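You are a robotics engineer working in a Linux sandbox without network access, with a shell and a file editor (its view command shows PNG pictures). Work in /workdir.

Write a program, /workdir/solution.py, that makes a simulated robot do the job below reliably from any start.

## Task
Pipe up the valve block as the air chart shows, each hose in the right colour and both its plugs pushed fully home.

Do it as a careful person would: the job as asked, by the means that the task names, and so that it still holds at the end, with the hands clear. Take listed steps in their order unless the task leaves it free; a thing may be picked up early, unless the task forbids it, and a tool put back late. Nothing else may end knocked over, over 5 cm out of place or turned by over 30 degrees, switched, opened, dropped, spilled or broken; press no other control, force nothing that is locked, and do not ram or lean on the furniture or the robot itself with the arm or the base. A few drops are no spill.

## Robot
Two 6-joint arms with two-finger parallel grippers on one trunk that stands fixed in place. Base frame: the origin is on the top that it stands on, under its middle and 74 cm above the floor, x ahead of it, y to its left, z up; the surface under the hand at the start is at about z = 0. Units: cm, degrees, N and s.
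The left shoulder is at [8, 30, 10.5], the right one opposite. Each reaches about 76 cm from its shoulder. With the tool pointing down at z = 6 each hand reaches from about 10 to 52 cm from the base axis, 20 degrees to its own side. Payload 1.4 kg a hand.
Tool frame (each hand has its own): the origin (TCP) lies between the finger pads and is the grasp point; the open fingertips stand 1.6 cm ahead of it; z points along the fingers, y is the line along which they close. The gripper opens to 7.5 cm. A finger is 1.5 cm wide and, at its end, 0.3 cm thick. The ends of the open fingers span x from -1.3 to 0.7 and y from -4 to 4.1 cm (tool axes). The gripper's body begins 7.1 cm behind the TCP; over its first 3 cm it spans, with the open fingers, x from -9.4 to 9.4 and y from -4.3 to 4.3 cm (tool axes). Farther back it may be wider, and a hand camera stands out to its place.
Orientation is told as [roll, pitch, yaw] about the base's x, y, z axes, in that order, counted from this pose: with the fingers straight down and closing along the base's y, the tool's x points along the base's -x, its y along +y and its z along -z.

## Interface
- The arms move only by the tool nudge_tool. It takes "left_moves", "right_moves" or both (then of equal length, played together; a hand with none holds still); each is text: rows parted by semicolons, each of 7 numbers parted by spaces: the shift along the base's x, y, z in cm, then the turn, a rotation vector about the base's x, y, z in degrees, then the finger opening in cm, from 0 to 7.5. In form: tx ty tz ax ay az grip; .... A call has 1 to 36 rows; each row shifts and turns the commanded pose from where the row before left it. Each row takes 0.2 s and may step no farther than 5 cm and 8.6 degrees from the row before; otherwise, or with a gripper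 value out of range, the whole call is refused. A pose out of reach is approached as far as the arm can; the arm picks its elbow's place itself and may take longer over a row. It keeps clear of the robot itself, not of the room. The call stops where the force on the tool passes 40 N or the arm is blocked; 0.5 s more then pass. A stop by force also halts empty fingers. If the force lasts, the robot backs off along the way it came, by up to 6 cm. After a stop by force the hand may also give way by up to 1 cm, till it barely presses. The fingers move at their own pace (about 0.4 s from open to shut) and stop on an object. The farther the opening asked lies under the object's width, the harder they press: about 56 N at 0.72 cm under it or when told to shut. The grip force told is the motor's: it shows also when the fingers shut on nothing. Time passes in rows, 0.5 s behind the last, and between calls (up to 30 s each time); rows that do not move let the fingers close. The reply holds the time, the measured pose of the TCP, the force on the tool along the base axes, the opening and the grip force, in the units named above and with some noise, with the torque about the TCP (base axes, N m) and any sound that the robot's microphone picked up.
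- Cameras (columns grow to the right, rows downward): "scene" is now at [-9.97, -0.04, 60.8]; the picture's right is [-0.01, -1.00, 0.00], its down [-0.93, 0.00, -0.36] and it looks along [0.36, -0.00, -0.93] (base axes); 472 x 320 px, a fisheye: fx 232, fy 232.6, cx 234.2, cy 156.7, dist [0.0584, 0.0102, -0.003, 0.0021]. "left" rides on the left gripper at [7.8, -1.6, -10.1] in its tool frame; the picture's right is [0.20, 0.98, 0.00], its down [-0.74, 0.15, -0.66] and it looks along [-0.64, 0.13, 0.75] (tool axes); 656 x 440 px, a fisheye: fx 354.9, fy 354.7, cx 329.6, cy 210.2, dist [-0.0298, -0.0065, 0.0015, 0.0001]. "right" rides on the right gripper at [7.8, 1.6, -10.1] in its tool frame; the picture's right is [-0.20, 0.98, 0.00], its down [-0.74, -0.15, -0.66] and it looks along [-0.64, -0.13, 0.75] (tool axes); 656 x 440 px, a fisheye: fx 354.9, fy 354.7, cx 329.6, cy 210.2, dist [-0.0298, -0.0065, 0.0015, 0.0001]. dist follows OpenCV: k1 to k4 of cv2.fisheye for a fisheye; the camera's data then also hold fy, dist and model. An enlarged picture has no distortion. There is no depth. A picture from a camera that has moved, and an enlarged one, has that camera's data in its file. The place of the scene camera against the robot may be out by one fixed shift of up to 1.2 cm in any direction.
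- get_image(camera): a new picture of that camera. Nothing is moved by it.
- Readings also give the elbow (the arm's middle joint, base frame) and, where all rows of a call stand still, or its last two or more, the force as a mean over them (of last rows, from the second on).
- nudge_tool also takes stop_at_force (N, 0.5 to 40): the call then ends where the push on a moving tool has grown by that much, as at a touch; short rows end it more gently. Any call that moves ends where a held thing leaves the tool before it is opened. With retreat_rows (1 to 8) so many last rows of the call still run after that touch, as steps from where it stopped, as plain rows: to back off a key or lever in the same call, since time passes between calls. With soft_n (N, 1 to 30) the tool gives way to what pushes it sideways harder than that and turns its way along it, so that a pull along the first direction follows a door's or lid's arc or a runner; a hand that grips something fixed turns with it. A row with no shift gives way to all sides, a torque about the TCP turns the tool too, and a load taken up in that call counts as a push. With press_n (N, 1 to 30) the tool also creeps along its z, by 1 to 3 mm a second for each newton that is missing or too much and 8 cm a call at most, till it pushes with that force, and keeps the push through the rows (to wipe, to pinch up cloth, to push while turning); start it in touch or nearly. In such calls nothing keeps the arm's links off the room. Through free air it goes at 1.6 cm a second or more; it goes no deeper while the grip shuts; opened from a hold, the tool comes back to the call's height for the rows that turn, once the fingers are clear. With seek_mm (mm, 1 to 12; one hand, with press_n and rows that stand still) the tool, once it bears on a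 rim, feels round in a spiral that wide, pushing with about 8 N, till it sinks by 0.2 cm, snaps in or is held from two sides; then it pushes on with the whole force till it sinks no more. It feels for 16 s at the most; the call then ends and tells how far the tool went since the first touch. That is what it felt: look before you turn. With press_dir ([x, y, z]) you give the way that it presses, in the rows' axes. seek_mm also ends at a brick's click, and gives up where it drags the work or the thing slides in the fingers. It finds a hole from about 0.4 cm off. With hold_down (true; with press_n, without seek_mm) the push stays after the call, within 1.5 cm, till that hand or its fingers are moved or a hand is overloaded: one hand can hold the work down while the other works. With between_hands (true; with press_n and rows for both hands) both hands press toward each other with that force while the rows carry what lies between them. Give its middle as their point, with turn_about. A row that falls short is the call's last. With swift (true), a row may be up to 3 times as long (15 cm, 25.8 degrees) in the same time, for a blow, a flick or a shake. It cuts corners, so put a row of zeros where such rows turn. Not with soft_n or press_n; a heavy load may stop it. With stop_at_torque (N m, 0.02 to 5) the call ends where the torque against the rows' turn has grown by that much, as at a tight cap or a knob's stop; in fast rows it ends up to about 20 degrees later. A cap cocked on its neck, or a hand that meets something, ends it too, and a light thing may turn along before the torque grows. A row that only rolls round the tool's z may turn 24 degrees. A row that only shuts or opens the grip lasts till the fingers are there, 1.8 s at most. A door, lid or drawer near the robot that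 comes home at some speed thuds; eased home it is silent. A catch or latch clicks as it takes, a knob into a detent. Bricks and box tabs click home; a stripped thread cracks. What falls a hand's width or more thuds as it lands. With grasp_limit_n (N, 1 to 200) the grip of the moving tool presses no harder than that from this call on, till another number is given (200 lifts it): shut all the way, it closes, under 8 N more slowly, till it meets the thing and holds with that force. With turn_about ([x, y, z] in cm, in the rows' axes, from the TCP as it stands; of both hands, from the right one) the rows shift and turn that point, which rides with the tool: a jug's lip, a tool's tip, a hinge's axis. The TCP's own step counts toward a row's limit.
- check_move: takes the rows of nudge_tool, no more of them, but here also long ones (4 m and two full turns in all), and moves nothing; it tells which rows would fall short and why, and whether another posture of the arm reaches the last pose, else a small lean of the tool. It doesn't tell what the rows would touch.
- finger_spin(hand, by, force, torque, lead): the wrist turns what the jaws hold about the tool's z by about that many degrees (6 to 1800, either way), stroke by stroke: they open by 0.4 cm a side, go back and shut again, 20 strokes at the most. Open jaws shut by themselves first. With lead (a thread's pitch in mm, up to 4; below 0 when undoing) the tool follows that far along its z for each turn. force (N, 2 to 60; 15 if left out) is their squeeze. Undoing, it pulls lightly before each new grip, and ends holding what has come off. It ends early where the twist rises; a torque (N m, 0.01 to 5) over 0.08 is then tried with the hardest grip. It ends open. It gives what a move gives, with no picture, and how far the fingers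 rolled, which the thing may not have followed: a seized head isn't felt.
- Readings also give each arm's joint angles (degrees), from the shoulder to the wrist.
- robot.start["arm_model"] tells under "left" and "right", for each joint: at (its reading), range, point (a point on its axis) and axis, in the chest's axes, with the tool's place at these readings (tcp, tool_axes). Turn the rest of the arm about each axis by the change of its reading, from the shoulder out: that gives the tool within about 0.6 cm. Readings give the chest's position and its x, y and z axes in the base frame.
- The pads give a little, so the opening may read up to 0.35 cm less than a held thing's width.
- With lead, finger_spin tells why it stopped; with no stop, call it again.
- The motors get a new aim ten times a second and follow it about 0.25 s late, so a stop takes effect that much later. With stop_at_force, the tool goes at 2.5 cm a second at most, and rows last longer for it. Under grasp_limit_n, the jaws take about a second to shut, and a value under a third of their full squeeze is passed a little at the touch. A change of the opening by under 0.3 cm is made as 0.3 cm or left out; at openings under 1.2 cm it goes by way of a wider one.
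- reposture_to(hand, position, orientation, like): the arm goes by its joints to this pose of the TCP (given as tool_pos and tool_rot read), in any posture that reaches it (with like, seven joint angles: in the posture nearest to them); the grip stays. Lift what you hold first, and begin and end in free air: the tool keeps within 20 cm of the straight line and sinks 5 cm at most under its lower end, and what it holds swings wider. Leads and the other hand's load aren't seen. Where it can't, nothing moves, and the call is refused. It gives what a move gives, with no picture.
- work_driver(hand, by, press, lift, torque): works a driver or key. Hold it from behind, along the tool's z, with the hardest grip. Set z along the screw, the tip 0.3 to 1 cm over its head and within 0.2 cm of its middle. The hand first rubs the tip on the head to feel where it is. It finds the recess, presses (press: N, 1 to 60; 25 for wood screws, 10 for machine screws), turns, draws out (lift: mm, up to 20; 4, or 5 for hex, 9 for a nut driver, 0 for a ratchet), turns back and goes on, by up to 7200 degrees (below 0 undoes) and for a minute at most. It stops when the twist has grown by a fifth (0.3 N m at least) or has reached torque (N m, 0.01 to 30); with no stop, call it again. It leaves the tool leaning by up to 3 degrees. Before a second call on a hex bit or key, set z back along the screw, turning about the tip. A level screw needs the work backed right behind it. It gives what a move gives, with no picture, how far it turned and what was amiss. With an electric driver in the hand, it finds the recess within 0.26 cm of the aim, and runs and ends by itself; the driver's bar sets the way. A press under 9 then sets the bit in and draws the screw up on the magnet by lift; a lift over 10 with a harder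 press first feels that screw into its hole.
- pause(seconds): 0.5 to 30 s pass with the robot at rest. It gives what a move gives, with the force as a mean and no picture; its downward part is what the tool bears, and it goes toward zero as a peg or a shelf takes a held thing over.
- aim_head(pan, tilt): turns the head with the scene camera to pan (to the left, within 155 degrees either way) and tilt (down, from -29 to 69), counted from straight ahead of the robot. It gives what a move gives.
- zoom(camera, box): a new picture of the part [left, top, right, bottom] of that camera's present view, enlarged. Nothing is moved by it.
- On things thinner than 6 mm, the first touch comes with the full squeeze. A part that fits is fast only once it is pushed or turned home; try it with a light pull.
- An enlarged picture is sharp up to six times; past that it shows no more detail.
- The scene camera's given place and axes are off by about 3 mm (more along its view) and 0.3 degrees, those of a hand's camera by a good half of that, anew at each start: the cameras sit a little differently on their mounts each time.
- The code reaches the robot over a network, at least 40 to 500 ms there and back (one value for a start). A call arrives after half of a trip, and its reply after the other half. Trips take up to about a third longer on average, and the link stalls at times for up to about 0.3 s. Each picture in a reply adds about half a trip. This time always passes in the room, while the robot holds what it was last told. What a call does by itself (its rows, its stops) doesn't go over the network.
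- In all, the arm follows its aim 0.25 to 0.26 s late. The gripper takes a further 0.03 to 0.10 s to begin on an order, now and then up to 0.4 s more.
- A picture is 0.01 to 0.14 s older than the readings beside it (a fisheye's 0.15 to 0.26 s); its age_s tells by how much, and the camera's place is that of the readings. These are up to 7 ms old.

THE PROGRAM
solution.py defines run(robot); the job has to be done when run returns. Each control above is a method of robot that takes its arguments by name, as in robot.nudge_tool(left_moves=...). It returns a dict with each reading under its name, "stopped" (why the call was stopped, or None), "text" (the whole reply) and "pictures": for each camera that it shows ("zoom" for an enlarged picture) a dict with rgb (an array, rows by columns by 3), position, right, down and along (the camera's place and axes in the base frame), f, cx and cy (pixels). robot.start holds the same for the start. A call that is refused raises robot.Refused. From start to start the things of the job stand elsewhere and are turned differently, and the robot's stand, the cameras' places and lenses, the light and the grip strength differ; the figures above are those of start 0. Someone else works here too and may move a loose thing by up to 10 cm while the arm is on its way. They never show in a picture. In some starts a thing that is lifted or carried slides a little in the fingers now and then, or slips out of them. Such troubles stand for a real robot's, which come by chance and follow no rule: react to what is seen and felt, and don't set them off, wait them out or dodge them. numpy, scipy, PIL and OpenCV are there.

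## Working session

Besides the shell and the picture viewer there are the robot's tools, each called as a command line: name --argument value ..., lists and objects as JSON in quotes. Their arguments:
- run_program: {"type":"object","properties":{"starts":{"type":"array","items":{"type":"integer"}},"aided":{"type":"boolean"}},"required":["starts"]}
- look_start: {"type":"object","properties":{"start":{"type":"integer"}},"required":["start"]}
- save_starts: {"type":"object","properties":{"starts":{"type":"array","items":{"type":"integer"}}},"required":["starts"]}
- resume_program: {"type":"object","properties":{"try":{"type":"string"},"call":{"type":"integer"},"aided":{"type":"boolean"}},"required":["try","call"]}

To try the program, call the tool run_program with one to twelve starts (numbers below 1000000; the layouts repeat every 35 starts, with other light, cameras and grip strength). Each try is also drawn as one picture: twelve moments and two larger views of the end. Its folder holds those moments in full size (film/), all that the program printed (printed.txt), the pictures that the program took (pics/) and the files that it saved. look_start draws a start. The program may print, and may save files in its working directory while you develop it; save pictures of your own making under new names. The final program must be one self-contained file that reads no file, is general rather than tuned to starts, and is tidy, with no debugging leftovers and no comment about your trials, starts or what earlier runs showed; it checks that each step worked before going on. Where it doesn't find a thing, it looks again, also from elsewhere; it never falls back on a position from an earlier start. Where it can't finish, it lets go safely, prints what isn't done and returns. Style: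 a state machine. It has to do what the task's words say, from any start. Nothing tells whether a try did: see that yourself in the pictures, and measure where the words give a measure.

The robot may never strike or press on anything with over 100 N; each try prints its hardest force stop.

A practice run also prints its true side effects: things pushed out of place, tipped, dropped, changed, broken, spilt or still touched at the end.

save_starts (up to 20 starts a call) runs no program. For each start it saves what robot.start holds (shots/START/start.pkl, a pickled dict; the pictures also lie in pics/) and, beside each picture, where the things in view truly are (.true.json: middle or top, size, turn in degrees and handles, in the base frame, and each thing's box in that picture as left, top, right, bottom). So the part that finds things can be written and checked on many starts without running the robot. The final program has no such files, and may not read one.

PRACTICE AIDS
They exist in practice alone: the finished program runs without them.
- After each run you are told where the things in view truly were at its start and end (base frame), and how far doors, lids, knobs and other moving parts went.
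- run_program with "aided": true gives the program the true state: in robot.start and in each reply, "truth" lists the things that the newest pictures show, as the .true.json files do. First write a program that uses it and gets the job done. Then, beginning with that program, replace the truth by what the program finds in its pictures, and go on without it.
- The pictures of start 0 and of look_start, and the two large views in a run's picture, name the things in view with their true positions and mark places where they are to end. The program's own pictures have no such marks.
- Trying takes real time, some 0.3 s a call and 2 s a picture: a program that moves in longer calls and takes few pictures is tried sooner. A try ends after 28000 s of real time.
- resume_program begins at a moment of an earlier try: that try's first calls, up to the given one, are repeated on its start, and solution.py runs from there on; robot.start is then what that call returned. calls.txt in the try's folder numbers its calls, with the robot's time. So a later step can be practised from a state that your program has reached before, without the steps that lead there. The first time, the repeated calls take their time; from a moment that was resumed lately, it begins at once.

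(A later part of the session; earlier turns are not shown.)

View /workdir/pics/m.png

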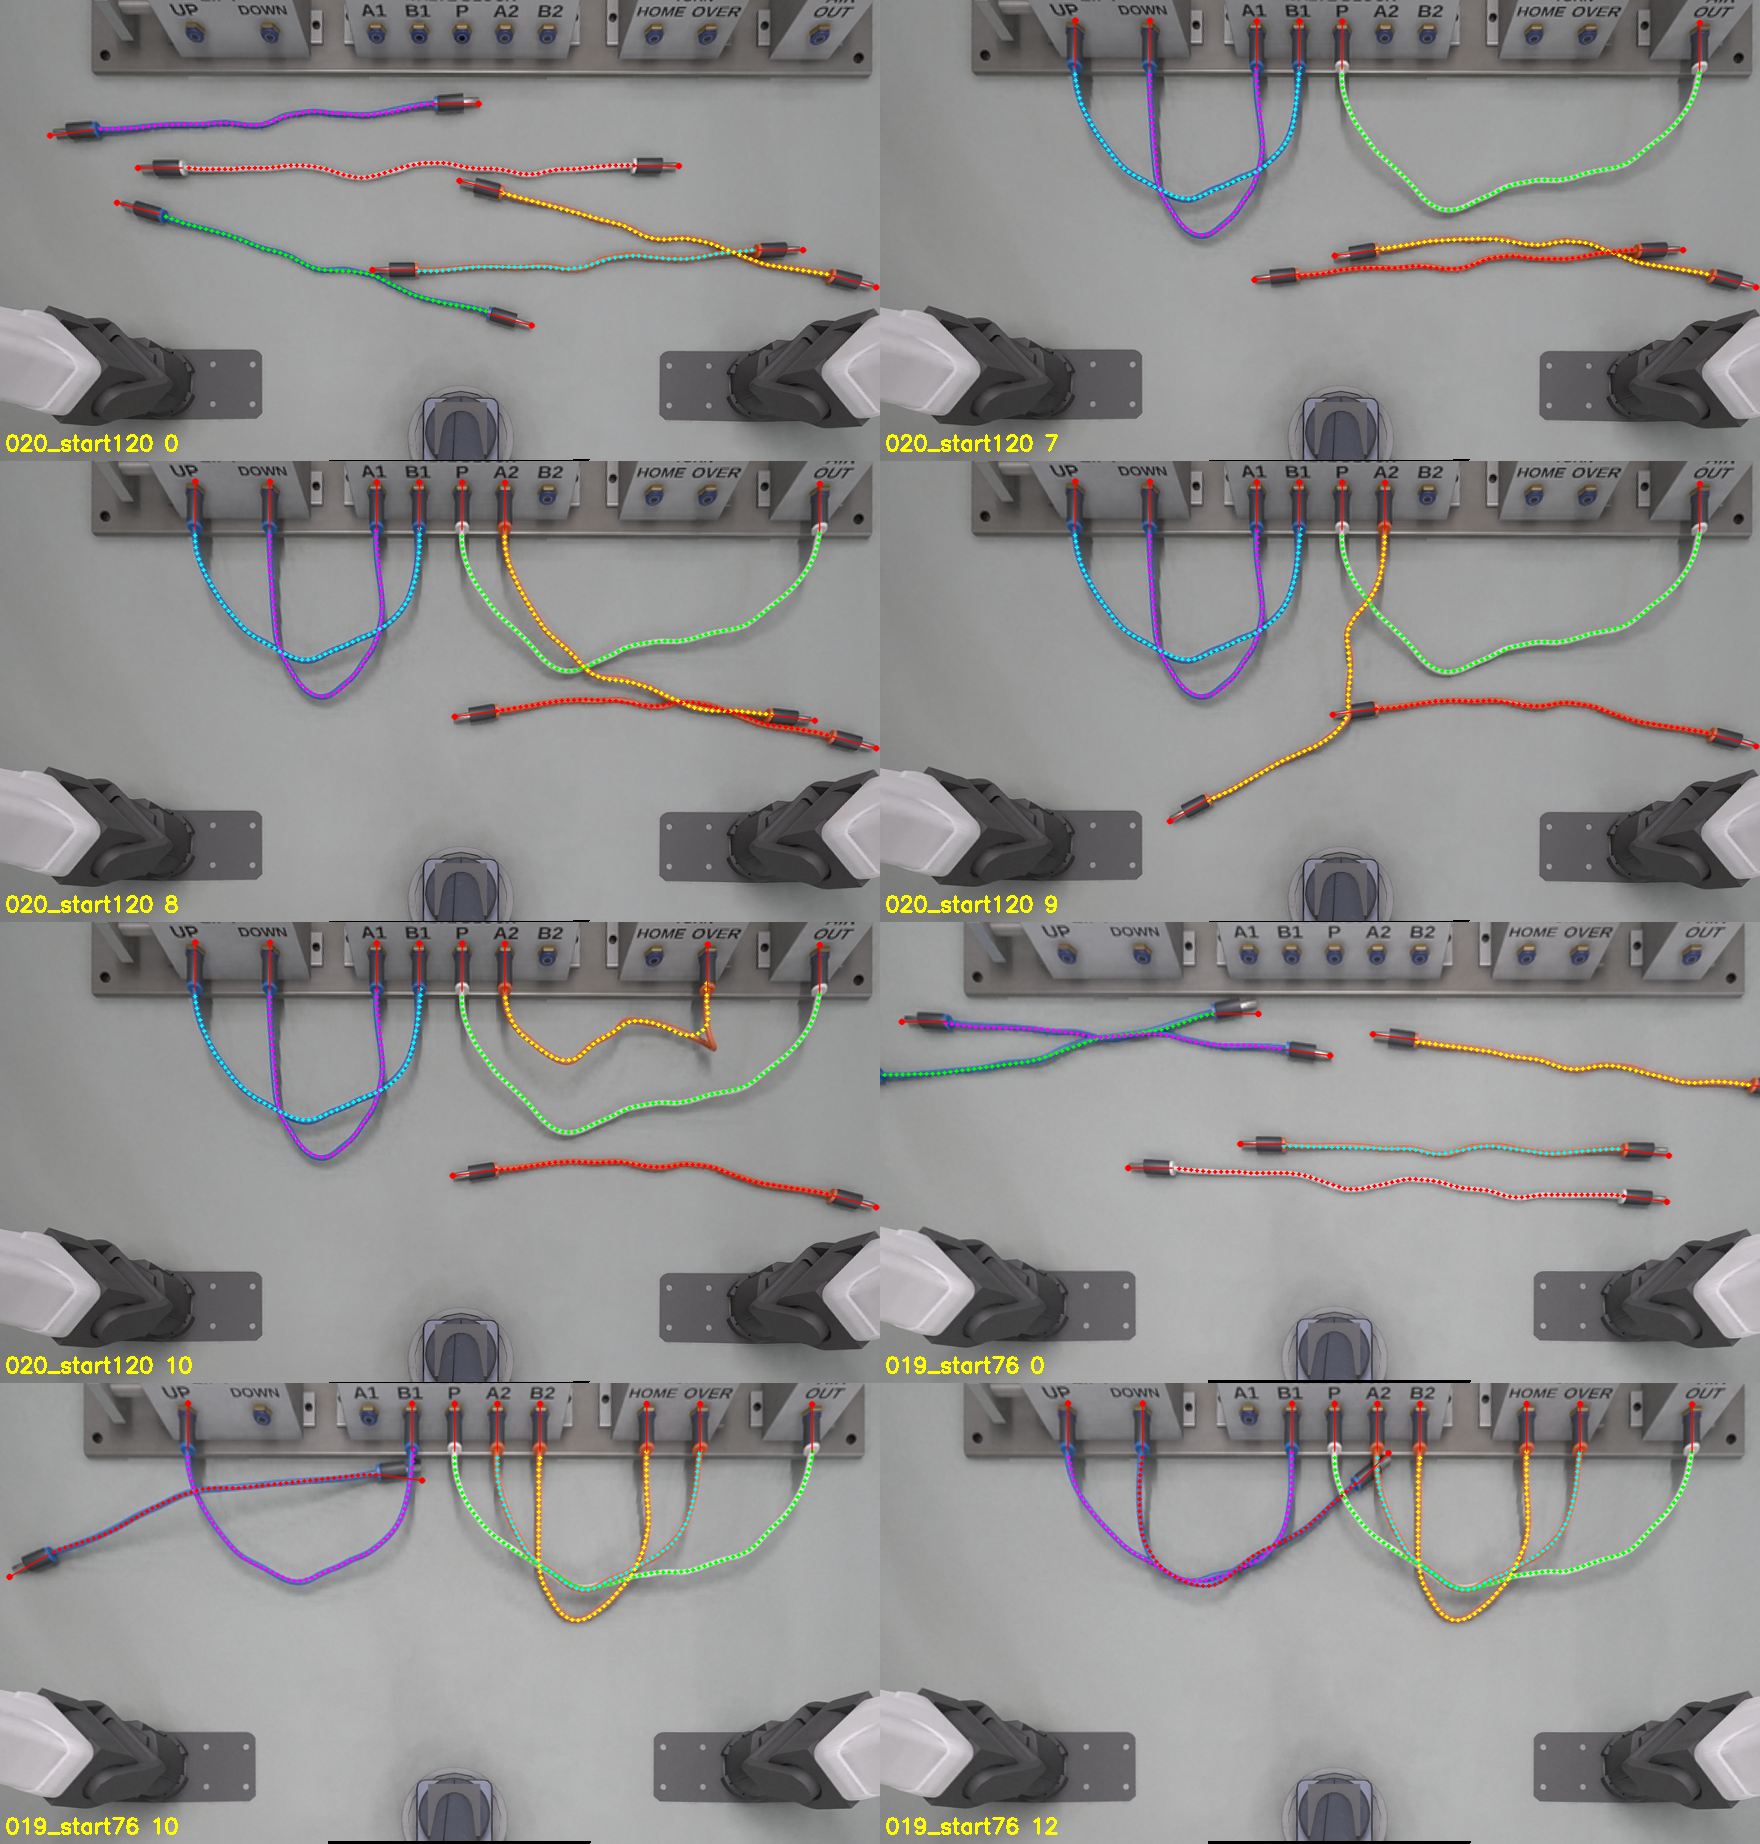

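```bash
cd /workdir/dev; awk '/^\[476 /,/^\[500 /' ../runs/020_start105/log.txt | grep -v " port \|hose " | cut -c1-220; grep -E "offset" ../runs/020_start105/log.txt | tail -13; awk '/^\[671 /,/^\[720 /' ../runs/020_start105/log.txt | grep -v " port \|hose " | cut -c1-220; python v.py 020_start105 "[204,211,218,300,307,314]" 3 1
```

```text
[476 986s p203]   TRUE b(23.6,41.8,0.7) b(36.8,23.0,4.5) b(36.8,13.0,4.5) b(11.3,5.7,0.7) o(36.8,1.0,4.5) o(36.8,-3.0,4.5) o(36.8,-13.0,4.5) o(36.8,-18.0,4.5) w(36.8,5.0,4.5) w(30.3,-11.4,0.8)
[476 986s p203] STATE plan
[476 986s p203] STATE approach
[477 1001s p203]    . left n 36 [23.98, 12.96, 17.13] [-0.2, -29.4, -42.8] F [1.7, -0.7, 1.6] w 2.77  
[478 1004s p203]    . left n 15 [28.8, -1.48, 5.99] [20.7, -7.5, -101.1] F [-0.4, 0.1, 1.2] w 2.77  
[478 1004s p203] STATE take_hose
[479 1004s p204] offset [ 0.02 -2.35  0.  ] 0.58
[480 1007s p204]    . left n 5 [31.81, -2.2, 3.48] [17.6, -6.8, -101.2] F [-6.6, 2.6, -1.8] w 2.74  
[481 1009s p204]    . left n 15 [31.97, -2.17, 2.9] [17.6, -6.1, -101.6] F [-3.6, 0.7, 2.9] w 2.74 {'stop_at_force': 5} ["stopped in row 6 (left hand): the force on the tool changed by as much as was asked; the commanded
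[482 1011s p204]    . left n 2 [32.1, -2.15, 2.98] [18.1, -5.9, -101.5] F [-1.32, 0.12, 2.92] w 1.25  
[483 1013s p204]    . left n 13 [32.55, -2.25, 2.62] [19.7, -6.1, -101.3] F [-1.4, -0.5, 4.4] w 1.25 {'stop_at_force': 5} ["stopped in row 7 (left hand): the force on the tool changed by as much as was asked; the command
[484 1014s p204]    . left n 2 [32.6, -2.28, 2.71] [20.2, -6.4, -101.5] F [0.09, -1.01, 3.54] w 0.00  
[484 1014s p204] STATE release
[485 1016s p204]    . left n 2 [32.06, -2.17, 2.39] [18.6, -6.8, -101.7] F [-1.56, -1.23, 2.3] w 2.71  
[485 1016s p204] STATE withdraw
[486 1024s p204]    . left n 36 [24.06, 51.41, 18.77] [0.9, -30.9, 51.2] F [-1.0, -1.1, -1.2] w 2.81  
[487 1028s p204]    . left n 19 [-20.97, 57.03, 19.17] [0.7, -30.3, 135.4] F [1.8, -2.1, -1.4] w 2.81  
[487 1028s p204] STATE check_fittings
[490 1028s p207] STATE survey
[493 1028s p210]   TRUE b(23.6,41.8,0.7) b(36.8,23.0,4.5) b(36.8,13.0,4.5) b(11.3,5.7,0.7) o(36.8,1.0,4.5) o(36.8,-3.0,4.5) o(36.8,-13.0,4.5) o(36.8,-18.0,4.5) w(36.8,5.0,4.5) w(33.1,-10.5,0.8)
[493 1028s p210] STATE plan
[493 1028s p210] STATE approach
[494 1042s p210]    . left n 36 [27.96, 16.27, 14.91] [-0.2, -31.6, -32.1] F [0.6, 0.7, 1.9] w 2.81  
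[495 1044s p210]    . left n 5 [30.44, 14.85, 7.89] [-0.3, -35.4, -31.6] F [-0.8, -0.1, 0.3] w 2.81  
[495 1044s p210] STATE take_hose
[496 1044s p211] offset [ 0.61 -2.82  0.  ] 0.37
[496 1044s p211] STATE release
[497 1046s p211]    . left n 2 [30.52, 14.76, 7.89] [-0.3, -35.7, -31.6] F [-0.36, -0.09, 0.97] w 2.81  
[497 1046s p211] STATE withdraw
[498 1054s p211]    . left n 36 [-6.64, 60.36, 19.25] [0.5, -30.3, 113.4] F [0.7, -1.9, -1.6] w 2.81  
[499 1056s p211]    . left n 6 [-21.25, 57.48, 19.21] [0.2, -30.6, 135.3] F [0.3, -1.0, -1.1] w 2.81  
[499 1056s p211] STATE check_fittings
[502 1056s p214] STATE survey
[505 1056s p217]   TRUE b(23.6,41.8,0.7) b(36.8,23.0,4.5) b(36.8,13.0,4.5) b(11.3,5.7,0.7) o(36.8,1.0,4.5) o(36.8,-3.0,4.5) o(36.8,-13.0,4.5) o(36.8,-18.0,4.5) w(36.8,5.0,4.5) w(33.1,-10.5,0.8)
[505 1056s p217] STATE plan
[505 1056s p217] STATE approach
[506 1070s p217]    . left n 36 [24.47, 14.22, 17.21] [0.0, -30.4, -41.1] F [0.9, -0.4, 1.3] w 2.81  
[507 1073s p217]    . left n 8 [28.95, 9.71, 5.87] [0.2, -35.0, -46.1] F [0.0, -0.6, 0.8] w 2.81  
[507 1073s p217] STATE take_hose
[508 1073s p218] offset [-0.39 -0.26 -0.  ] 0.35
[508 1073s p218] STATE release
[509 1075s p218]    . left n 2 [29.06, 9.66, 5.94] [0.2, -35.4, -46.1] F [-0.17, -0.3, 0.97] w 2.81  
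[509 1075s p218] STATE withdraw
[510 1083s p218]    . left n 36 [0.98, 59.25, 18.85] [0.1, -30.3, 99.3] F [0.0, -0.6, -1.3] w 2.81  
[511 1086s p218]    . left n 9 [-21.4, 57.29, 18.99] [0.0, -30.4, 133.9] F [2.2, -1.7, -1.8] w 2.81  
[511 1086s p218] STATE check_fittings
[514 1086s p221] STATE survey
[517 1086s p224]   TRUE b(23.6,41.8,0.7) b(36.8,23.0,4.5) b(36.8,13.0,4.5) b(11.3,5.7,0.7) o(36.8,1.0,4.5) o(36.8,-3.0,4.5) o(36.8,-13.0,4.5) o(36.8,-18.0,4.5) w(36.8,5.0,4.5) w(33.1,-10.5,0.8)
[517 1086s p224] STATE plan
[517 1086s p224] STATE approach
[518 1100s p224]    . left n 36 [25.41, 15.67, 17.13] [-0.3, -30.6, -36.3] F [1.4, -0.4, 1.5] w 2.81  
[519 1102s p224]    . left n 8 [28.36, 12.35, 5.99] [-0.3, -35.2, -45.3] F [-0.2, -0.8, 1.4] w 2.81  
[519 1102s p224] STATE take_hose
[520 1102s p225] offset [ 0.8  -2.77  0.  ] 0.42
[520 1102s p225] STATE release
[521 1104s p225]    . left n 2 [28.5, 12.3, 5.99] [-0.2, -35.6, -45.4] F [-0.55, -0.22, 1.16] w 2.81  
[521 1104s p225] STATE withdraw
[522 1112s p225]    . left n 36 [-1.5, 59.52, 18.94] [0.2, -30.1, 103.7] F [0.9, -1.2, -1.4] w 2.81  
[523 1115s p225]    . left n 8 [-21.32, 57.11, 18.91] [-0.2, -30.3, 134.2] F [1.7, -1.6, -0.7] w 2.81  
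[523 1115s p225] STATE check_fittings
[526 1115s p228] STATE survey
[529 1115s p231]   TRUE b(23.6,41.8,0.7) b(36.8,23.0,4.5) b(36.8,13.0,4.5) b(11.3,5.7,0.7) o(36.8,1.0,4.5) o(36.8,-3.0,4.5) o(36.8,-13.0,4.5) o(36.8,-18.0,4.5) w(36.8,5.0,4.5) w(33.1,-10.5,0.7)
[529 1115s p231] STATE plan
[529 1115s p231] STATE approach
[530 1129s p231]    . left n 36 [25.54, 15.92, 17.22] [-0.1, -30.5, -35.9] F [1.3, 0.1, 0.8] w 2.81  
[531 1132s p231]    . left n 10 [28.57, 10.0, 6.07] [0.3, -35.3, -45.8] F [0.0, -0.1, 0.5] w 2.81  
[531 1132s p231] STATE take_hose
[532 1132s p232] offset [-0.48 -0.17 -0.  ] 0.36
[532 1132s p232] STATE release
[533 1133s p232]    . left n 2 [28.62, 9.96, 6.09] [0.3, -35.5, -45.8] F [-0.12, -0.26, 1.02] w 2.81  
[533 1133s p232] STATE withdraw
[534 1141s p232]    . left n 36 [-1.4, 59.78, 19.31] [-0.1, -31.0, 104.0] F [-0.5, -1.3, -0.4] w 2.81  
[535 1144s p232]    . left n 8 [-21.03, 57.1, 18.94] [-0.4, -30.2, 134.3] F [-0.3, -0.7, -0.2] w 2.81  
[535 1144s p232] STATE check_fittings
[538 1144s p235] STATE survey
[541 1144s p238]   TRUE b(23.6,41.8,0.7) b(36.8,23.0,4.5) b(36.8,13.0,4.5) b(11.3,5.7,0.7) o(36.8,1.0,4.5) o(36.8,-3.0,4.5) o(36.8,-13.0,4.5) o(36.8,-18.0,4.5) w(36.8,5.0,4.5) w(33.1,-10.5,0.7)
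[541 1144s p238] STATE plan
[541 1144s p238] STATE approach
[542 1158s p238]    . left n 36 [25.06, 15.7, 17.29] [-0.2, -31.1, -36.6] F [1.0, -0.5, 1.0] w 2.81  
[543 1160s p238]    . left n 8 [28.18, 12.54, 5.99] [0.2, -35.5, -45.6] F [-0.1, 0.3, 0.6] w 2.81  
[543 1160s p238] STATE take_hose
[544 1160s p239] offset [ 0.82 -2.89  0.  ] 0.40
[544 1160s p239] STATE release
[545 1162s p239]    . left n 2 [28.29, 12.45, 6.06] [0.2, -35.9, -45.7] F [-0.36, -0.34, 0.87] w 2.81  
[545 1162s p239] STATE withdraw
[546 1170s p239]    . left n 36 [-4.42, 60.22, 19.37] [0.1, -30.5, 108.2] F [1.3, -1.7, -0.9] w 2.81  
[547 1172s p239]    . left n 7 [-21.38, 57.23, 19.04] [-0.2, -30.3, 134.1] F [1.6, -2.0, -1.8] w 2.81  
[547 1172s p239] STATE check_fittings
[550 1172s p242] STATE survey
[553 1172s p245]   TRUE b(23.6,41.8,0.7) b(36.8,23.0,4.5) b(36.8,13.0,4.5) b(11.3,5.7,0.7) o(36.8,1.0,4.5) o(36.8,-3.0,4.5) o(36.8,-13.0,4.5) o(36.8,-18.0,4.5) w(36.8,5.0,4.5) w(33.1,-10.5,0.7)
[553 1172s p245] STATE plan
[553 1172s p245] STATE approach
[554 1186s p245]    . left n 36 [25.31, 15.88, 16.86] [-0.2, -30.3, -35.5] F [0.5, 0.4, 1.4] w 2.81  
[555 1189s p245]    . left n 9 [28.71, 9.86, 6.2] [0.5, -35.6, -45.7] F [-0.2, 0.0, 1.6] w 2.81  
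[555 1189s p245] STATE take_hose
[556 1189s p246] offset [-0.5  -0.16 -0.  ] 0.36
[556 1189s p246] STATE release
[557 1191s p246]    . left n 2 [28.82, 9.82, 6.21] [0.3, -35.8, -45.6] F [-1.04, 0.31, -0.18] w 2.81  
[557 1191s p246] STATE withdraw
[558 1199s p246]    . left n 36 [1.12, 59.01, 18.77] [-0.1, -30.6, 99.8] F [0.2, -1.6, -0.8] w 2.81  
[559 1202s p246]    . left n 9 [-21.27, 57.03, 18.72] [-0.4, -30.2, 134.5] F [0.9, -1.1, -1.4] w 2.81  
[559 1202s p246] STATE check_fittings
[562 1202s p249] STATE survey
[565 1202s p252]   TRUE b(23.6,41.8,0.7) b(36.8,23.0,4.5) b(36.8,13.0,4.5) b(11.3,5.7,0.7) o(36.8,1.0,4.5) o(36.8,-3.0,4.5) o(36.8,-13.0,4.5) o(36.8,-18.0,4.5) w(36.8,5.0,4.5) w(33.1,-10.5,0.7)
[565 1202s p252] STATE plan
[565 1202s p252] STATE approach
[566 1216s p252]    . left n 36 [25.41, 14.7, 17.61] [-0.3, -30.9, -37.7] F [1.4, -0.7, 0.7] w 2.81  
[567 1220s p252]    . left n 17 [11.47, 8.84, 6.62] [-0.4, -37.6, -111.3] F [0.0, 0.6, 0.6] w 2.81  
[567 1220s p252] STATE take_plug
[568 1220s p253] offset [ 0.13 -1.42  0.  ] 0.93
[569 1220s p254] sight [11.33  5.93  0.73] -109.74 0.01 0.63 moved [0.21 0.86 0.03]
[570 1224s p254]    . left n 4 [11.56, 7.54, 3.93] [-0.2, -38.9, -110.7] F [0.5, 0.1, 0.7] w 2.81 {'stop_at_force': 10} 
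[571 1224s p255] sight [11.38  5.86  0.73] -109.73 0.01 0.60 moved [ 0.05 -0.07 -0.  ]
[572 1226s p255]    . left n 3 [11.66, 7.47, 2.41] [0.2, -38.4, -110.0] F [0.5, 0.1, 0.5] w 2.81 {'stop_at_force': 10} 
[573 1226s p256] sight [11.37  5.79  0.68] -109.80 0.01 0.60 moved [-0.01 -0.07 -0.05]
[574 1228s p256]    . left n 2 [11.79, 7.47, 2.33] [0.1, -38.3, -109.7] F [-0.78, 0.93, 0.1] w 2.01  
[575 1230s p256]    . left n 6 [11.91, 7.49, 1.75] [-0.6, -38.3, -108.9] F [-0.7, 0.0, 4.2] w 2.01 {'stop_at_force': 5} ["stopped in row 6 (left hand): the force on the tool changed by as much as was asked; the commanded
[575 1230s p256] at grip [0.13 0.07 0.18]
[576 1232s p256]    . left n 2 [11.73, 7.54, 1.75] [-0.9, -38.5, -108.9] F [-0.06, 0.1, 2.97] w 1.22  
[576 1232s p256] STATE carry
[577 1244s p256]    . left n 25 [29.48, 9.48, 5.35] [1.6, -37.4, -1.5] F [-0.4, 0.5, 1.8] w 1.22 {'stop_at_force': 12} 
[577 1244s p256] STATE inspect
[578 1244s p257]    support []
[578 1244s p257]    support [23, 0, 3, 25]
[579 1248s p257]    . left n 5 [30.39, 9.63, 4.0] [1.0, -36.5, -0.7] F [-0.98, -0.04, 1.26] w 1.22  
[580 1248s p258] held [ 0.12 -0.04 -0.03] along -0.11 pitch -0.30 0.53 blue
[580 1248s p258] STATE align
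[581 1248s p259]    support [22]
[581 1248s p259]    tip [-3.45  0.26 -0.95] tilt [ 0.   -1.22  0.83] tool [ 0.84 38.92  0.29]
[582 1252s p259]    . left n 6 [32.26, 9.22, 5.04] [-0.1, -35.9, -0.6] F [-1.26, 1.05, -0.31] w 1.22  
[583 1252s p260]    support [24]
[583 1252s p260]    tip [-1.65 -0.2   0.04] tilt [ 0.   -0.62  0.22] tool [ 0.22 38.32 -0.46]
[584 1254s p260]    . left n 4 [32.85, 9.33, 5.16] [0.3, -35.4, -1.3] F [-1.33, 1.1, -0.46] w 1.22  
[585 1254s p261]    support [24]
[585 1254s p261]    tip [-1.04 -0.09  0.13] tilt [ 0.   -0.09 -0.16] tool [-0.16 37.79 -0.05]
[586 1256s p261]    . left n 3 [33.35, 9.4, 5.19] [0.7, -35.1, -1.1] F [-1.61, 1.37, -0.77] w 1.22  
[587 1256s p262]    support [23]
[587 1256s p262]    tip [-0.56  0.01  0.11] tilt [-0.    0.21  0.31] tool [ 0.31 37.49  0.25]
[588 1258s p262]    . left n 3 [33.39, 9.52, 5.15] [0.9, -34.9, -1.7] F [-0.84, -0.11, -0.02] w 1.22  
[589 1258s p263]    support [23]
[589 1258s p263]    tip [-0.52  0.09  0.07] tilt [ 0.    0.45 -0.18] tool [-0.18 37.25  0.48]
[590 1260s p263]    . left n 3 [33.41, 9.56, 5.05] [1.0, -34.7, -1.6] F [-0.97, 0.41, -0.03] w 1.22  
[591 1260s p264]    support [23]
[591 1260s p264]    tip [-0.48  0.17 -0.04] tilt [ 0.    0.59 -0.06] tool [-0.06 37.11  0.6 ]
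[592 1263s p264]    . left n 3 [33.59, 9.51, 5.07] [0.5, -35.0, -1.3] F [0.61, -1.21, 0.59] w 1.22  
[593 1263s p265]    support [22]
[593 1263s p265]    tip [-0.3   0.12 -0.03] tilt [ 0.    0.34 -0.04] tool [-0.04 37.36  0.24]
[594 1265s p265]    . left n 3 [33.6, 9.48, 5.12] [0.1, -35.2, -1.1] F [0.6, -0.93, 0.08] w 1.22  
[595 1265s p266]    support [22]
[595 1265s p266]    tip [-0.28  0.08  0.04] tilt [ 0.    0.14 -0.06] tool [-0.06 37.56 -0.08]
[596 1267s p266]    . left n 3 [33.58, 9.29, 5.2] [0.0, -35.4, -1.3] F [-0.68, 0.86, -0.59] w 1.22  
[597 1267s p267]    support [23]
[597 1267s p267]    tip [-0.24  0.04  0.12] tilt [ 0.    0.05 -0.07] tool [-0.07 37.65 -0.18]
[597 1267s p267] STATE push
[598 1269s p267]    . left n 3 [33.94, 9.4, 5.22] [0.0, -35.4, -0.8] F [-1.72, 1.53, -0.73] w 1.22  
[598 1269s p267]    bear 0.00 travel 0.32
[599 1271s p267]    . left n 4 [34.01, 9.28, 5.26] [0.0, -35.5, -0.9] F [-1.65, 0.67, -0.67] w 1.22  
[599 1271s p267]    bear 3.00 travel 0.39
[600 1273s p267]    . left n 4 [34.14, 9.34, 5.25] [0.0, -35.7, -0.9] F [-3.68, -0.13, -1.73] w 1.22  
[600 1273s p267]    bear 6.00 travel 0.53
[601 1275s p267]    . left n 5 [34.47, 9.32, 5.2] [0.1, -35.9, -0.7] F [-7.3, 2.31, -3.97] w 1.22  
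[601 1275s p267]    bear 9.00 travel 0.86
[602 1277s p267]    . left n 5 [35.06, 9.3, 5.21] [-0.1, -36.5, -0.2] F [-5.78, 0.31, -8.41] w 1.22  
[602 1277s p267]    bear 11.50 travel 1.46
[603 1277s p268]    support [24]
[603 1277s p268]    tip [0.95 0.01 0.06] tilt [ 0.   -0.64  0.37] tool [ 0.37 38.34  0.01]
[604 1279s p268]    . left n 5 [35.38, 9.39, 5.23] [0.5, -35.9, -1.0] F [-17.24, 1.54, 0.52] w 1.19  
[604 1279s p268]    bear 14.00 travel 1.77
[605 1281s p268]    . left n 4 [35.86, 9.33, 5.27] [0.0, -36.3, -0.6] F [-16.79, 2.16, -3.76] w 1.19  ['heard: snap']
[605 1281s p268]    bear 16.00 travel 2.26
[606 1283s p268]    . left n 4 [35.93, 9.37, 5.28] [0.3, -35.9, -0.9] F [-22.11, 2.95, -0.13] w 1.19  
[606 1283s p268]    bear 17.00 travel 2.32
[607 1286s p268]    . left n 13 [35.57, 9.43, 5.18] [0.4, -35.1, -1.6] F [0.54, -1.53, -0.65] w 1.19  
[607 1286s p268]    bear 0.00 travel 1.94
[608 1286s p269]    support [24]
[608 1286s p269]    tip [ 1.65 -0.01  0.05] tilt [ 0.    0.39 -0.42] tool [-0.42 37.31  0.29]
[608 1286s p269] RESULT True 1.65
[608 1286s p269] STATE release
[609 1288s p269]    . left n 2 [35.59, 9.32, 5.25] [0.2, -35.3, -1.5] F [0.44, -0.69, -0.49] w 2.81  
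[610 1290s p269]    . left n 3 [34.16, 8.84, 7.77] [-1.0, -35.8, -1.4] F [0.9, -0.1, -1.1] w 2.81  
[610 1290s p269] STATE withdraw
[611 1298s p269]    . left n 36 [10.81, 58.92, 18.89] [0.8, -29.9, 80.9] F [0.1, -0.5, -1.5] w 2.81  
[612 1301s p269]    . left n 13 [-21.36, 57.99, 19.06] [0.4, -29.9, 134.9] F [-1.5, 0.8, 1.0] w 2.81  
[612 1301s p269] STATE check_fittings
[615 1301s p272] STATE survey
[618 1301s p275]   TRUE b(20.3,37.1,0.7) b(36.8,23.0,4.5) b(36.8,13.0,4.5) b(36.8,9.0,4.5) o(36.8,1.0,4.5) o(36.8,-3.0,4.5) o(36.8,-13.0,4.5) o(36.8,-18.0,4.5) w(36.8,5.0,4.5) w(33.1,-10.5,0.7)
[618 1301s p275] STATE plan
[618 1301s p275] STATE approach
[619 1315s p275]    . left n 36 [24.91, 31.06, 13.39] [0.9, -23.0, 38.6] F [0.0, 0.0, 0.8] w 2.81  
[620 1319s p275]    . left n 13 [19.43, 36.24, 6.49] [1.1, -37.2, 89.6] F [0.7, 0.2, 0.7] w 2.81  
[620 1319s p275] STATE take_plug
[621 1319s p276] offset [ 0.12 -0.97  0.  ] 0.96
[622 1319s p277] sight [19.94 36.86  0.4 ] 89.01 -0.03 0.58 moved [ 0.02 -0.31 -0.3 ]
[623 1322s p277]    . left n 5 [19.72, 35.36, 3.74] [-0.1, -37.2, 89.3] F [0.7, 0.9, 1.5] w 2.81 {'stop_at_force': 10} 
[624 1322s p278] sight [20.04 36.89  0.38] 88.86 -0.03 0.59 moved [ 0.11  0.02 -0.02]
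[625 1325s p278]    . left n 3 [20.0, 35.38, 2.14] [-0.4, -36.9, 89.5] F [0.4, -2.2, 1.4] w 2.81 {'stop_at_force': 10} 
[626 1325s p279] sight [20.06 36.99  0.4 ] 89.24 -0.02 0.59 moved [0.02 0.11 0.02]
[627 1327s p279]    . left n 2 [20.01, 35.32, 2.14] [-0.4, -36.8, 89.4] F [-0.21, 0.15, 0.68] w 2.01  
[628 1330s p279]    . left n 6 [19.97, 35.38, 1.56] [0.2, -37.0, 89.1] F [-0.9, -1.1, -0.2] w 2.01 {'stop_at_force': 5} ["stopped in row 6 (left hand): the force on the tool changed by as much as was asked; the commanded
< truncated lines 200-623 >
....81  
[727 1543s p320] STATE regrip
[728 1543s p321]    support []
[728 1543s p321]    support [31, 4, 4, 0]
[729 1546s p321]    . left n 8 [33.75, 9.65, 7.37] [0.7, -36.6, 0.2] F [-0.25, 0.07, 0.91] w 2.81  
[730 1546s p322]    support [26]
[731 1549s p322]    . left n 5 [34.51, 9.41, 5.99] [0.7, -35.5, -1.3] F [-0.07, -0.16, 1.18] w 2.81  
[732 1549s p323]    support [26]
[733 1552s p323]    . left n 5 [35.16, 9.31, 4.95] [0.0, -35.4, -0.8] F [-0.44, 0.28, 0.89] w 2.81  
[734 1552s p324]    support [24]
[735 1554s p324]    . left n 3 [35.12, 9.37, 4.85] [0.4, -35.5, -1.6] F [0.63, -0.57, 0.37] w 2.81  
[736 1555s p324]    . left n 2 [35.16, 9.44, 4.85] [0.4, -35.5, -1.5] F [0.07, -0.96, 1.32] w 1.19  
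[737 1555s p325]    support [23]
[737 1555s p325] STATE push
[738 1558s p325]    . left n 5 [35.23, 9.44, 4.84] [0.4, -35.6, -1.5] F [-6.59, 0.37, 2.52] w 1.19  
[738 1558s p325]    bear 3.00 travel 0.04
[739 1560s p325]    . left n 4 [35.27, 9.41, 4.88] [0.5, -35.6, -1.6] F [-7.09, 0.03, 2.15] w 1.19  
[739 1560s p325]    bear 6.00 travel 0.08
[740 1561s p325]    . left n 4 [35.39, 9.41, 4.91] [0.6, -35.7, -1.6] F [-10.77, 0.92, 3.45] w 1.19  
[740 1561s p325]    bear 9.00 travel 0.20
[741 1563s p325]    . left n 4 [35.47, 9.43, 4.93] [0.7, -35.8, -1.6] F [-14.81, 0.8, 3.22] w 1.19  
[741 1563s p325]    bear 11.50 travel 0.28
[742 1563s p326]    support [23]
[742 1563s p326]    tip [ 1.6  -0.01 -0.01] tilt [ 0.    0.19 -0.33] tool [-0.64 37.59  0.64]
[743 1565s p326]    . left n 4 [35.53, 9.43, 4.94] [0.6, -35.8, -1.5] F [-19.69, 1.57, 4.47] w 1.19  
[743 1565s p326]    bear 14.00 travel 0.34
[744 1567s p326]    . left n 4 [35.57, 9.41, 4.96] [0.7, -35.8, -1.5] F [-22.9, 3.06, 4.52] w 1.19  
[744 1567s p326]    bear 16.00 travel 0.38
[745 1569s p326]    . left n 4 [35.61, 9.39, 4.95] [0.8, -35.8, -1.6] F [-22.33, 1.65, 4.98] w 1.19  
[745 1569s p326]    bear 18.00 travel 0.42
[746 1570s p326]    . left n 4 [35.65, 9.39, 4.97] [0.7, -35.8, -1.5] F [-23.72, 0.68, 6.41] w 1.19  
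[746 1570s p326]    bear 20.00 travel 0.46
[747 1570s p327]    support [23]
[747 1570s p327]    tip [ 1.63 -0.01 -0.02] tilt [ 0.    0.42 -0.52] tool [-0.83 37.36  0.88]
[748 1575s p327]    . left n 15 [35.25, 9.43, 4.81] [0.9, -35.2, -2.2] F [-1.63, -1.11, 4.06] w 1.19  
[748 1575s p327]    bear 0.00 travel 0.05
[749 1575s p328]    support [24]
[749 1575s p328]    tip [ 1.63 -0.01 -0.02] tilt [ 0.    0.27 -0.44] tool [-0.75 37.51  0.62]
[749 1575s p328] RESULT False 1.63
[749 1575s p328] STATE release
[750 1578s p328]    . left n 2 [35.23, 9.42, 4.82] [1.0, -35.2, -2.3] F [-0.15, -0.08, 0.01] w 2.81  
[751 1580s p328]    . left n 4 [33.76, 8.95, 7.21] [-0.7, -35.6, -1.9] F [0.4, 0.1, -1.7] w 2.81  
[751 1580s p328] STATE withdraw
[752 1588s p328]    . left n 36 [10.89, 58.96, 18.81] [0.9, -29.7, 80.4] F [0.1, -1.2, -0.6] w 2.81  
[753 1591s p328]    . left n 13 [-21.33, 57.56, 19.0] [0.7, -29.8, 134.6] F [0.9, -1.0, -1.0] w 2.81  
[753 1591s p328] STATE check_fittings
[756 1591s p331] STATE survey
[759 1591s p334]   TRUE b(36.8,30.0,4.5) b(36.8,23.0,4.5) b(36.8,13.0,4.5) b(36.8,9.0,4.5) o(36.8,1.0,4.5) o(36.8,-3.0,4.5) o(36.8,-13.0,4.5) o(36.8,-18.0,4.5) w(36.8,5.0,4.5) w(33.4,-9.5,0.7)
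[759 1591s p334] STATE plan
[759 1591s p334] STATE approach
[760 1606s p334]    . left n 36 [26.18, 16.26, 14.34] [0.1, -31.2, -31.5] F [0.9, -0.3, 2.4] w 2.81  
[761 1608s p334]    . left n 6 [27.63, 16.01, 6.11] [-0.1, -35.7, -25.5] F [-0.7, 0.0, 1.5] w 2.81  
[761 1608s p334] STATE take_hose
[762 1608s p335] offset [ 1.03 -1.28  0.  ] 0.64
[763 1610s p335]    . left n 3 [28.51, 14.89, 3.96] [-0.1, -35.8, -25.6] F [0.2, -0.4, 0.7] w 2.81  
[764 1613s p335]    . left n 16 [28.94, 14.81, 1.3] [-0.2, -36.0, -25.1] F [-4.1, 2.0, 4.3] w 2.81 {'stop_at_force': 5} ["stopped in row 13 (left hand): the force on the tool changed by as much as was asked; the commande
[765 1614s p335]    . left n 2 [28.95, 14.77, 1.3] [-0.3, -36.1, -25.0] F [-1.59, 0.36, 2.99] w 1.29  
[766 1616s p335]    . left n 6 [28.94, 14.77, 1.3] [-0.5, -36.3, -24.9] F [-3.3, 0.7, 2.5] w 1.29 {'stop_at_force': 5} ["stopped in row 3 (left hand): the force on the tool changed by as much as was asked; the commanded 
[767 1618s p335]    . left n 2 [28.91, 14.73, 1.3] [-0.1, -36.4, -25.2] F [-0.71, 0.57, 0.44] w 0.26  
[767 1618s p335] STATE shift
[768 1631s p335]    . left n 19 [21.54, -0.35, 3.4] [1.7, -33.0, -88.9] F [1.1, 3.6, 1.6] w 0.26 {'stop_at_force': 12} 
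[769 1634s p335]    . left n 8 [21.54, -1.35, 1.87] [0.8, -34.7, -89.8] F [2.1, 3.9, 2.1] w 0.26 {'stop_at_force': 5} 
[769 1634s p335] STATE release
[770 1635s p335]    . left n 2 [21.28, -1.7, 2.0] [-0.2, -35.9, -90.0] F [1.86, 3.2, 1.8] w 2.81  
[770 1635s p335] STATE withdraw
[771 1643s p335]    . left n 36 [15.37, 55.75, 18.96] [-1.0, -33.1, 69.5] F [0.1, -0.9, -0.6] w 2.77  
[772 1647s p335]    . left n 15 [-22.16, 56.28, 19.38] [-1.4, -33.0, 134.2] F [1.5, -2.0, -1.2] w 2.77  
[772 1647s p335] STATE check_fittings
[775 1647s p338] STATE survey
[778 1647s p341]   TRUE b(36.8,30.0,4.5) b(36.8,23.0,4.5) b(36.8,13.0,4.5) b(36.8,9.0,4.5) o(36.8,1.0,4.5) o(36.8,-3.0,4.5) o(36.8,-13.0,4.5) o(36.8,-18.0,4.5) w(36.8,5.0,4.5) w(31.7,-3.9,0.8)
[778 1647s p341] STATE plan
[778 1647s p341] STATE look_again
[781 1656s p342] STATE survey
[784 1656s p345]   TRUE b(36.8,30.0,4.5) b(36.8,23.0,4.5) b(36.8,13.0,4.5) b(36.8,9.0,4.5) o(36.8,1.0,4.5) o(36.8,-3.0,4.5) o(36.8,-13.0,4.5) o(36.8,-18.0,4.5) w(36.8,5.0,4.5) w(31.7,-3.9,0.8)
[784 1656s p345] STATE plan
[784 1656s p345] STATE look_again
[787 1663s p346] STATE survey
[790 1663s p349]   TRUE b(36.8,30.0,4.5) b(36.8,23.0,4.5) b(36.8,13.0,4.5) b(36.8,9.0,4.5) o(36.8,1.0,4.5) o(36.8,-3.0,4.5) o(36.8,-13.0,4.5) o(36.8,-18.0,4.5) w(36.8,5.0,4.5) w(31.7,-3.9,0.8)
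[790 1663s p349] STATE plan
[790 1663s p349] STATE look_again
[793 1671s p350] STATE survey
[796 1671s p353]   TRUE b(36.8,30.0,4.5) b(36.8,23.0,4.5) b(36.8,13.0,4.5) b(36.8,9.0,4.5) o(36.8,1.0,4.5) o(36.8,-3.0,4.5) o(36.8,-13.0,4.5) o(36.8,-18.0,4.5) w(36.8,5.0,4.5) w(31.7,-3.9,0.8)
[796 1671s p353] STATE plan
[796 1671s p353] STATE look_again
[799 1678s p354] STATE survey
[802 1678s p357]   TRUE b(36.8,30.0,4.5) b(36.8,23.0,4.5) b(36.8,13.0,4.5) b(36.8,9.0,4.5) o(36.8,1.0,4.5) o(36.8,-3.0,4.5) o(36.8,-13.0,4.5) o(36.8,-18.0,4.5) w(36.8,5.0,4.5) w(31.7,-3.9,0.8)
[802 1678s p357] STATE plan
[802 1678s p357] STATE look_again
[805 1685s p358] STATE survey
[808 1685s p361]   TRUE b(36.8,30.0,4.5) b(36.8,23.0,4.5) b(36.8,13.0,4.5) b(36.8,9.0,4.5) o(36.8,1.0,4.5) o(36.8,-3.0,4.5) o(36.8,-13.0,4.5) o(36.8,-18.0,4.5) w(36.8,5.0,4.5) w(31.7,-3.9,0.8)
[808 1685s p361] STATE plan
[808 1685s p361] STATE look_again
[811 1693s p362] STATE survey
[814 1693s p365]   TRUE b(36.8,30.0,4.5) b(36.8,23.0,4.5) b(36.8,13.0,4.5) b(36.8,9.0,4.5) o(36.8,1.0,4.5) o(36.8,-3.0,4.5) o(36.8,-13.0,4.5) o(36.8,-18.0,4.5) w(36.8,5.0,4.5) w(31.7,-3.9,0.8)
[814 1693s p365] STATE plan
[814 1693s p365] STATE look_again
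[817 1700s p366] STATE survey
[820 1700s p369]   TRUE b(36.8,30.0,4.5) b(36.8,23.0,4.5) b(36.8,13.0,4.5) b(36.8,9.0,4.5) o(36.8,1.0,4.5) o(36.8,-3.0,4.5) o(36.8,-13.0,4.5) o(36.8,-18.0,4.5) w(36.8,5.0,4.5) w(31.7,-3.9,0.8)
[820 1700s p369] STATE plan
[820 1700s p369] STATE look_again
[823 1707s p370] STATE survey
[826 1707s p373]   TRUE b(36.8,30.0,4.5) b(36.8,23.0,4.5) b(36.8,13.0,4.5) b(36.8,9.0,4.5) o(36.8,1.0,4.5) o(36.8,-3.0,4.5) o(36.8,-13.0,4.5) o(36.8,-18.0,4.5) w(36.8,5.0,4.5) w(31.7,-3.9,0.8)
[826 1707s p373] STATE plan
[826 1707s p373] STATE look_again
[829 1715s p374] STATE survey
[832 1715s p377]   TRUE b(36.8,30.0,4.5) b(36.8,23.0,4.5) b(36.8,13.0,4.5) b(36.8,9.0,4.5) o(36.8,1.0,4.5) o(36.8,-3.0,4.5) o(36.8,-13.0,4.5) o(36.8,-18.0,4.5) w(36.8,5.0,4.5) w(31.7,-3.9,0.8)
[832 1715s p377] STATE plan
[832 1715s p377] STATE look_again
[835 1722s p378] STATE survey
[838 1722s p381]   TRUE b(36.8,30.0,4.5) b(36.8,23.0,4.5) b(36.8,13.0,4.5) b(36.8,9.0,4.5) o(36.8,1.0,4.5) o(36.8,-3.0,4.5) o(36.8,-13.0,4.5) o(36.8,-18.0,4.5) w(36.8,5.0,4.5) w(31.7,-3.9,0.8)
[838 1722s p381] STATE plan
[838 1722s p381] STATE look_again
[841 1729s p382] STATE survey
[844 1729s p385]   TRUE b(36.8,30.0,4.5) b(36.8,23.0,4.5) b(36.8,13.0,4.5) b(36.8,9.0,4.5) o(36.8,1.0,4.5) o(36.8,-3.0,4.5) o(36.8,-13.0,4.5) o(36.8,-18.0,4.5) w(36.8,5.0,4.5) w(31.7,-3.9,0.8)
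[844 1729s p385] STATE plan
[844 1729s p385] STATE look_again
[847 1736s p386] STATE survey
[850 1736s p389]   TRUE b(36.8,30.0,4.5) b(36.8,23.0,4.5) b(36.8,13.0,4.5) b(36.8,9.0,4.5) o(36.8,1.0,4.5) o(36.8,-3.0,4.5) o(36.8,-13.0,4.5) o(36.8,-18.0,4.5) w(36.8,5.0,4.5) w(31.7,-3.9,0.8)
[850 1736s p389] STATE plan
[850 1736s p389] STATE look_again
[853 1743s p390] STATE survey
[856 1743s p393]   TRUE b(36.8,30.0,4.5) b(36.8,23.0,4.5) b(36.8,13.0,4.5) b(36.8,9.0,4.5) o(36.8,1.0,4.5) o(36.8,-3.0,4.5) o(36.8,-13.0,4.5) o(36.8,-18.0,4.5) w(36.8,5.0,4.5) w(31.7,-3.9,0.8)
[856 1743s p393] STATE plan
[856 1743s p393] STATE look_again
[859 1750s p394] STATE survey
[862 1750s p397]   TRUE b(36.8,30.0,4.5) b(36.8,23.0,4.5) b(36.8,13.0,4.5) b(36.8,9.0,4.5) o(36.8,1.0,4.5) o(36.8,-3.0,4.5) o(36.8,-13.0,4.5) o(36.8,-18.0,4.5) w(36.8,5.0,4.5) w(31.7,-3.9,0.8)
[862 1750s p397] STATE plan
[862 1750s p397] STATE look_again
[865 1758s p398] STATE survey
[868 1758s p401]   TRUE b(36.8,30.0,4.5) b(36.8,23.0,4.5) b(36.8,13.0,4.5) b(36.8,9.0,4.5) o(36.8,1.0,4.5) o(36.8,-3.0,4.5) o(36.8,-13.0,4.5) o(36.8,-18.0,4.5) w(36.8,5.0,4.5) w(31.7,-3.9,0.8)
[868 1758s p401] STATE plan
[868 1758s p401] STATE look_again
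[871 1765s p402] STATE survey
[874 1765s p405]   TRUE b(36.8,30.0,4.5) b(36.8,23.0,4.5) b(36.8,13.0,4.5) b(36.8,9.0,4.5) o(36.8,1.0,4.5) o(36.8,-3.0,4.5) o(36.8,-13.0,4.5) o(36.8,-18.0,4.5) w(36.8,5.0,4.5) w(31.7,-3.9,0.8)
[874 1765s p405] STATE plan
[874 1765s p405] STATE look_again
[877 1773s p406] STATE survey
[880 1773s p409]   TRUE b(36.8,30.0,4.5) b(36.8,23.0,4.5) b(36.8,13.0,4.5) b(36.8,9.0,4.5) o(36.8,1.0,4.5) o(36.8,-3.0,4.5) o(36.8,-13.0,4.5) o(36.8,-18.0,4.5) w(36.8,5.0,4.5) w(31.7,-3.9,0.8)
[880 1773s p409] STATE plan
[880 1773s p409] STATE look_again
[883 1780s p410] STATE survey
[886 1780s p413]   TRUE b(36.8,30.0,4.5) b(36.8,23.0,4.5) b(36.8,13.0,4.5) b(36.8,9.0,4.5) o(36.8,1.0,4.5) o(36.8,-3.0,4.5) o(36.8,-13.0,4.5) o(36.8,-18.0,4.5) w(36.8,5.0,4.5) w(31.7,-3.9,0.8)
[886 1780s p413] STATE plan
[886 1780s p413] STATE look_again
[889 1787s p414] STATE survey
[892 1787s p417]   TRUE b(36.8,30.0,4.5) b(36.8,23.0,4.5) b(36.8,13.0,4.5) b(36.8,9.0,4.5) o(36.8,1.0,4.5) o(36.8,-3.0,4.5) o(36.8,-13.0,4.5) o(36.8,-18.0,4.5) w(36.8,5.0,4.5) w(31.7,-3.9,0.8)
[892 1787s p417] STATE plan
[892 1787s p417] STATE look_again
[895 1795s p418] STATE survey
[898 1795s p421]   TRUE b(36.8,30.0,4.5) b(36.8,23.0,4.5) b(36.8,13.0,4.5) b(36.8,9.0,4.5) o(36.8,1.0,4.5) o(36.8,-3.0,4.5) o(36.8,-13.0,4.5) o(36.8,-18.0,4.5) w(36.8,5.0,4.5) w(31.7,-3.9,0.8)
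[898 1795s p421] STATE plan
[898 1795s p421] STATE look_again
[901 1802s p422] STATE survey
[904 1802s p425]   TRUE b(36.8,30.0,4.5) b(36.8,23.0,4.5) b(36.8,13.0,4.5) b(36.8,9.0,4.5) o(36.8,1.0,4.5) o(36.8,-3.0,4.5) o(36.8,-13.0,4.5) o(36.8,-18.0,4.5) w(36.8,5.0,4.5) w(31.7,-3.9,0.8)
[904 1802s p425] STATE plan
[904 1802s p425] STATE look_again
[907 1809s p426] STATE survey
[910 1809s p429]   TRUE b(36.8,30.0,4.5) b(36.8,23.0,4.5) b(36.8,13.0,4.5) b(36.8,9.0,4.5) o(36.8,1.0,4.5) o(36.8,-3.0,4.5) o(36.8,-13.0,4.5) o(36.8,-18.0,4.5) w(36.8,5.0,4.5) w(31.7,-3.9,0.8)
[910 1809s p429] STATE plan
[910 1809s p429] STATE look_again
[913 1816s p430] STATE survey
[916 1816s p433]   TRUE b(36.8,30.0,4.5) b(36.8,23.0,4.5) b(36.8,13.0,4.5) b(36.8,9.0,4.5) o(36.8,1.0,4.5) o(36.8,-3.0,4.5) o(36.8,-13.0,4.5) o(36.8,-18.0,4.5) w(36.8,5.0,4.5) w(31.7,-3.9,0.8)
[916 1816s p433] STATE plan
[916 1816s p433] STATE look_again
[919 1824s p434] STATE survey
[922 1824s p437]   TRUE b(36.8,30.0,4.5) b(36.8,23.0,4.5) b(36.8,13.0,4.5) b(36.8,9.0,4.5) o(36.8,1.0,4.5) o(36.8,-3.0,4.5) o(36.8,-13.0,4.5) o(36.8,-18.0,4.5) w(36.8,5.0,4.5) w(31.7,-3.9,0.8)
[922 1824s p437] STATE plan
[922 1824s p437] STATE look_again
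[925 1831s p438] STATE survey
[928 1831s p441]   TRUE b(36.8,30.0,4.5) b(36.8,23.0,4.5) b(36.8,13.0,4.5) b(36.8,9.0,4.5) o(36.8,1.0,4.5) o(36.8,-3.0,4.5) o(36.8,-13.0,4.5) o(36.8,-18.0,4.5) w(36.8,5.0,4.5) w(31.7,-3.9,0.8)
[928 1831s p441] STATE plan
[928 1831s p441] STATE look_again
[931 1838s p442] STATE survey
[934 1838s p445]   TRUE b(36.8,30.0,4.5) b(36.8,23.0,4.5) b(36.8,13.0,4.5) b(36.8,9.0,4.5) o(36.8,1.0,4.5) o(36.8,-3.0,4.5) o(36.8,-13.0,4.5) o(36.8,-18.0,4.5) w(36.8,5.0,4.5) w(31.7,-3.9,0.8)
[934 1838s p445] STATE plan
[934 1838s p445] STATE look_again
[937 1845s p446] STATE survey
[940 1845s p449]   TRUE b(36.8,30.0,4.5) b(36.8,23.0,4.5) b(36.8,13.0,4.5) b(36.8,9.0,4.5) o(36.8,1.0,4.5) o(36.8,-3.0,4.5) o(36.8,-13.0,4.5) o(36.8,-18.0,4.5) w(36.8,5.0,4.5) w(31.7,-3.9,0.8)
[940 1845s p449] STATE plan
[940 1845s p449] STATE look_again
[943 1852s p450] STATE survey
[946 1852s p453]   TRUE b(36.8,30.0,4.5) b(36.8,23.0,4.5) b(36.8,13.0,4.5) b(36.8,9.0,4.5) o(36.8,1.0,4.5) o(36.8,-3.0,4.5) o(36.8,-13.0,4.5) o(36.8,-18.0,4.5) w(36.8,5.0,4.5) w(31.7,-3.9,0.8)
[946 1852s p453] STATE plan
[946 1852s p453] STATE look_again
[949 1860s p454] STATE survey
[952 1860s p457]   TRUE b(36.8,30.0,4.5) b(36.8,23.0,4.5) b(36.8,13.0,4.5) b(36.8,9.0,4.5) o(36.8,1.0,4.5) o(36.8,-3.0,4.5) o(36.8,-13.0,4.5) o(36.8,-18.0,4.5) w(36.8,5.0,4.5) w(31.7,-3.9,0.8)
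[952 1860s p457] STATE plan
[952 1860s p457] STATE look_again
[955 1867s p458] STATE survey
[958 1867s p461]   TRUE b(36.8,30.0,4.5) b(36.8,23.0,4.5) b(36.8,13.0,4.5) b(36.8,9.0,4.5) o(36.8,1.0,4.5) o(36.8,-3.0,4.5) o(36.8,-13.0,4.5) o(36.8,-18.0,4.5) w(36.8,5.0,4.5) w(31.7,-3.9,0.8)
[958 1867s p461] STATE plan
[958 1867s p461] STATE look_again
[961 1874s p462] STATE survey
[964 1874s p465]   TRUE b(36.8,30.0,4.5) b(36.8,23.0,4.5) b(36.8,13.0,4.5) b(36.8,9.0,4.5) o(36.8,1.0,4.5) o(36.8,-3.0,4.5) o(36.8,-13.0,4.5) o(36.8,-18.0,4.5) w(36.8,5.0,4.5) w(31.7,-3.9,0.8)
[964 1874s p465] STATE plan
[964 1874s p465] STATE look_again
[967 1881s p466] STATE survey
[970 1881s p469]   TRUE b(36.8,30.0,4.5) b(36.8,23.0,4.5) b(36.8,13.0,4.5) b(36.8,9.0,4.5) o(36.8,1.0,4.5) o(36.8,-3.0,4.5) o(36.8,-13.0,4.5) o(36.8,-18.0,4.5) w(36.8,5.0,4.5) w(31.7,-3.9,0.8)
[970 1881s p469] STATE plan
[970 1881s p469] STATE look_again
[973 1889s p470] STATE survey
[976 1889s p473]   TRUE b(36.8,30.0,4.5) b(36.8,23.0,4.5) b(36.8,13.0,4.5) b(36.8,9.0,4.5) o(36.8,1.0,4.5) o(36.8,-3.0,4.5) o(36.8,-13.0,4.5) o(36.8,-18.0,4.5) w(36.8,5.0,4.5) w(31.7,-3.9,0.8)
[976 1889s p473] STATE plan
[976 1889s p473] STATE look_again
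[979 1896s p474] STATE survey
[982 1896s p477]   TRUE b(36.8,30.0,4.5) b(36.8,23.0,4.5) b(36.8,13.0,4.5) b(36.8,9.0,4.5) o(36.8,1.0,4.5) o(36.8,-3.0,4.5) o(36.8,-13.0,4.5) o(36.8,-18.0,4.5) w(36.8,5.0,4.5) w(31.7,-3.9,0.8)
[982 1896s p477] STATE plan
[982 1896s p477] STATE let_go
```

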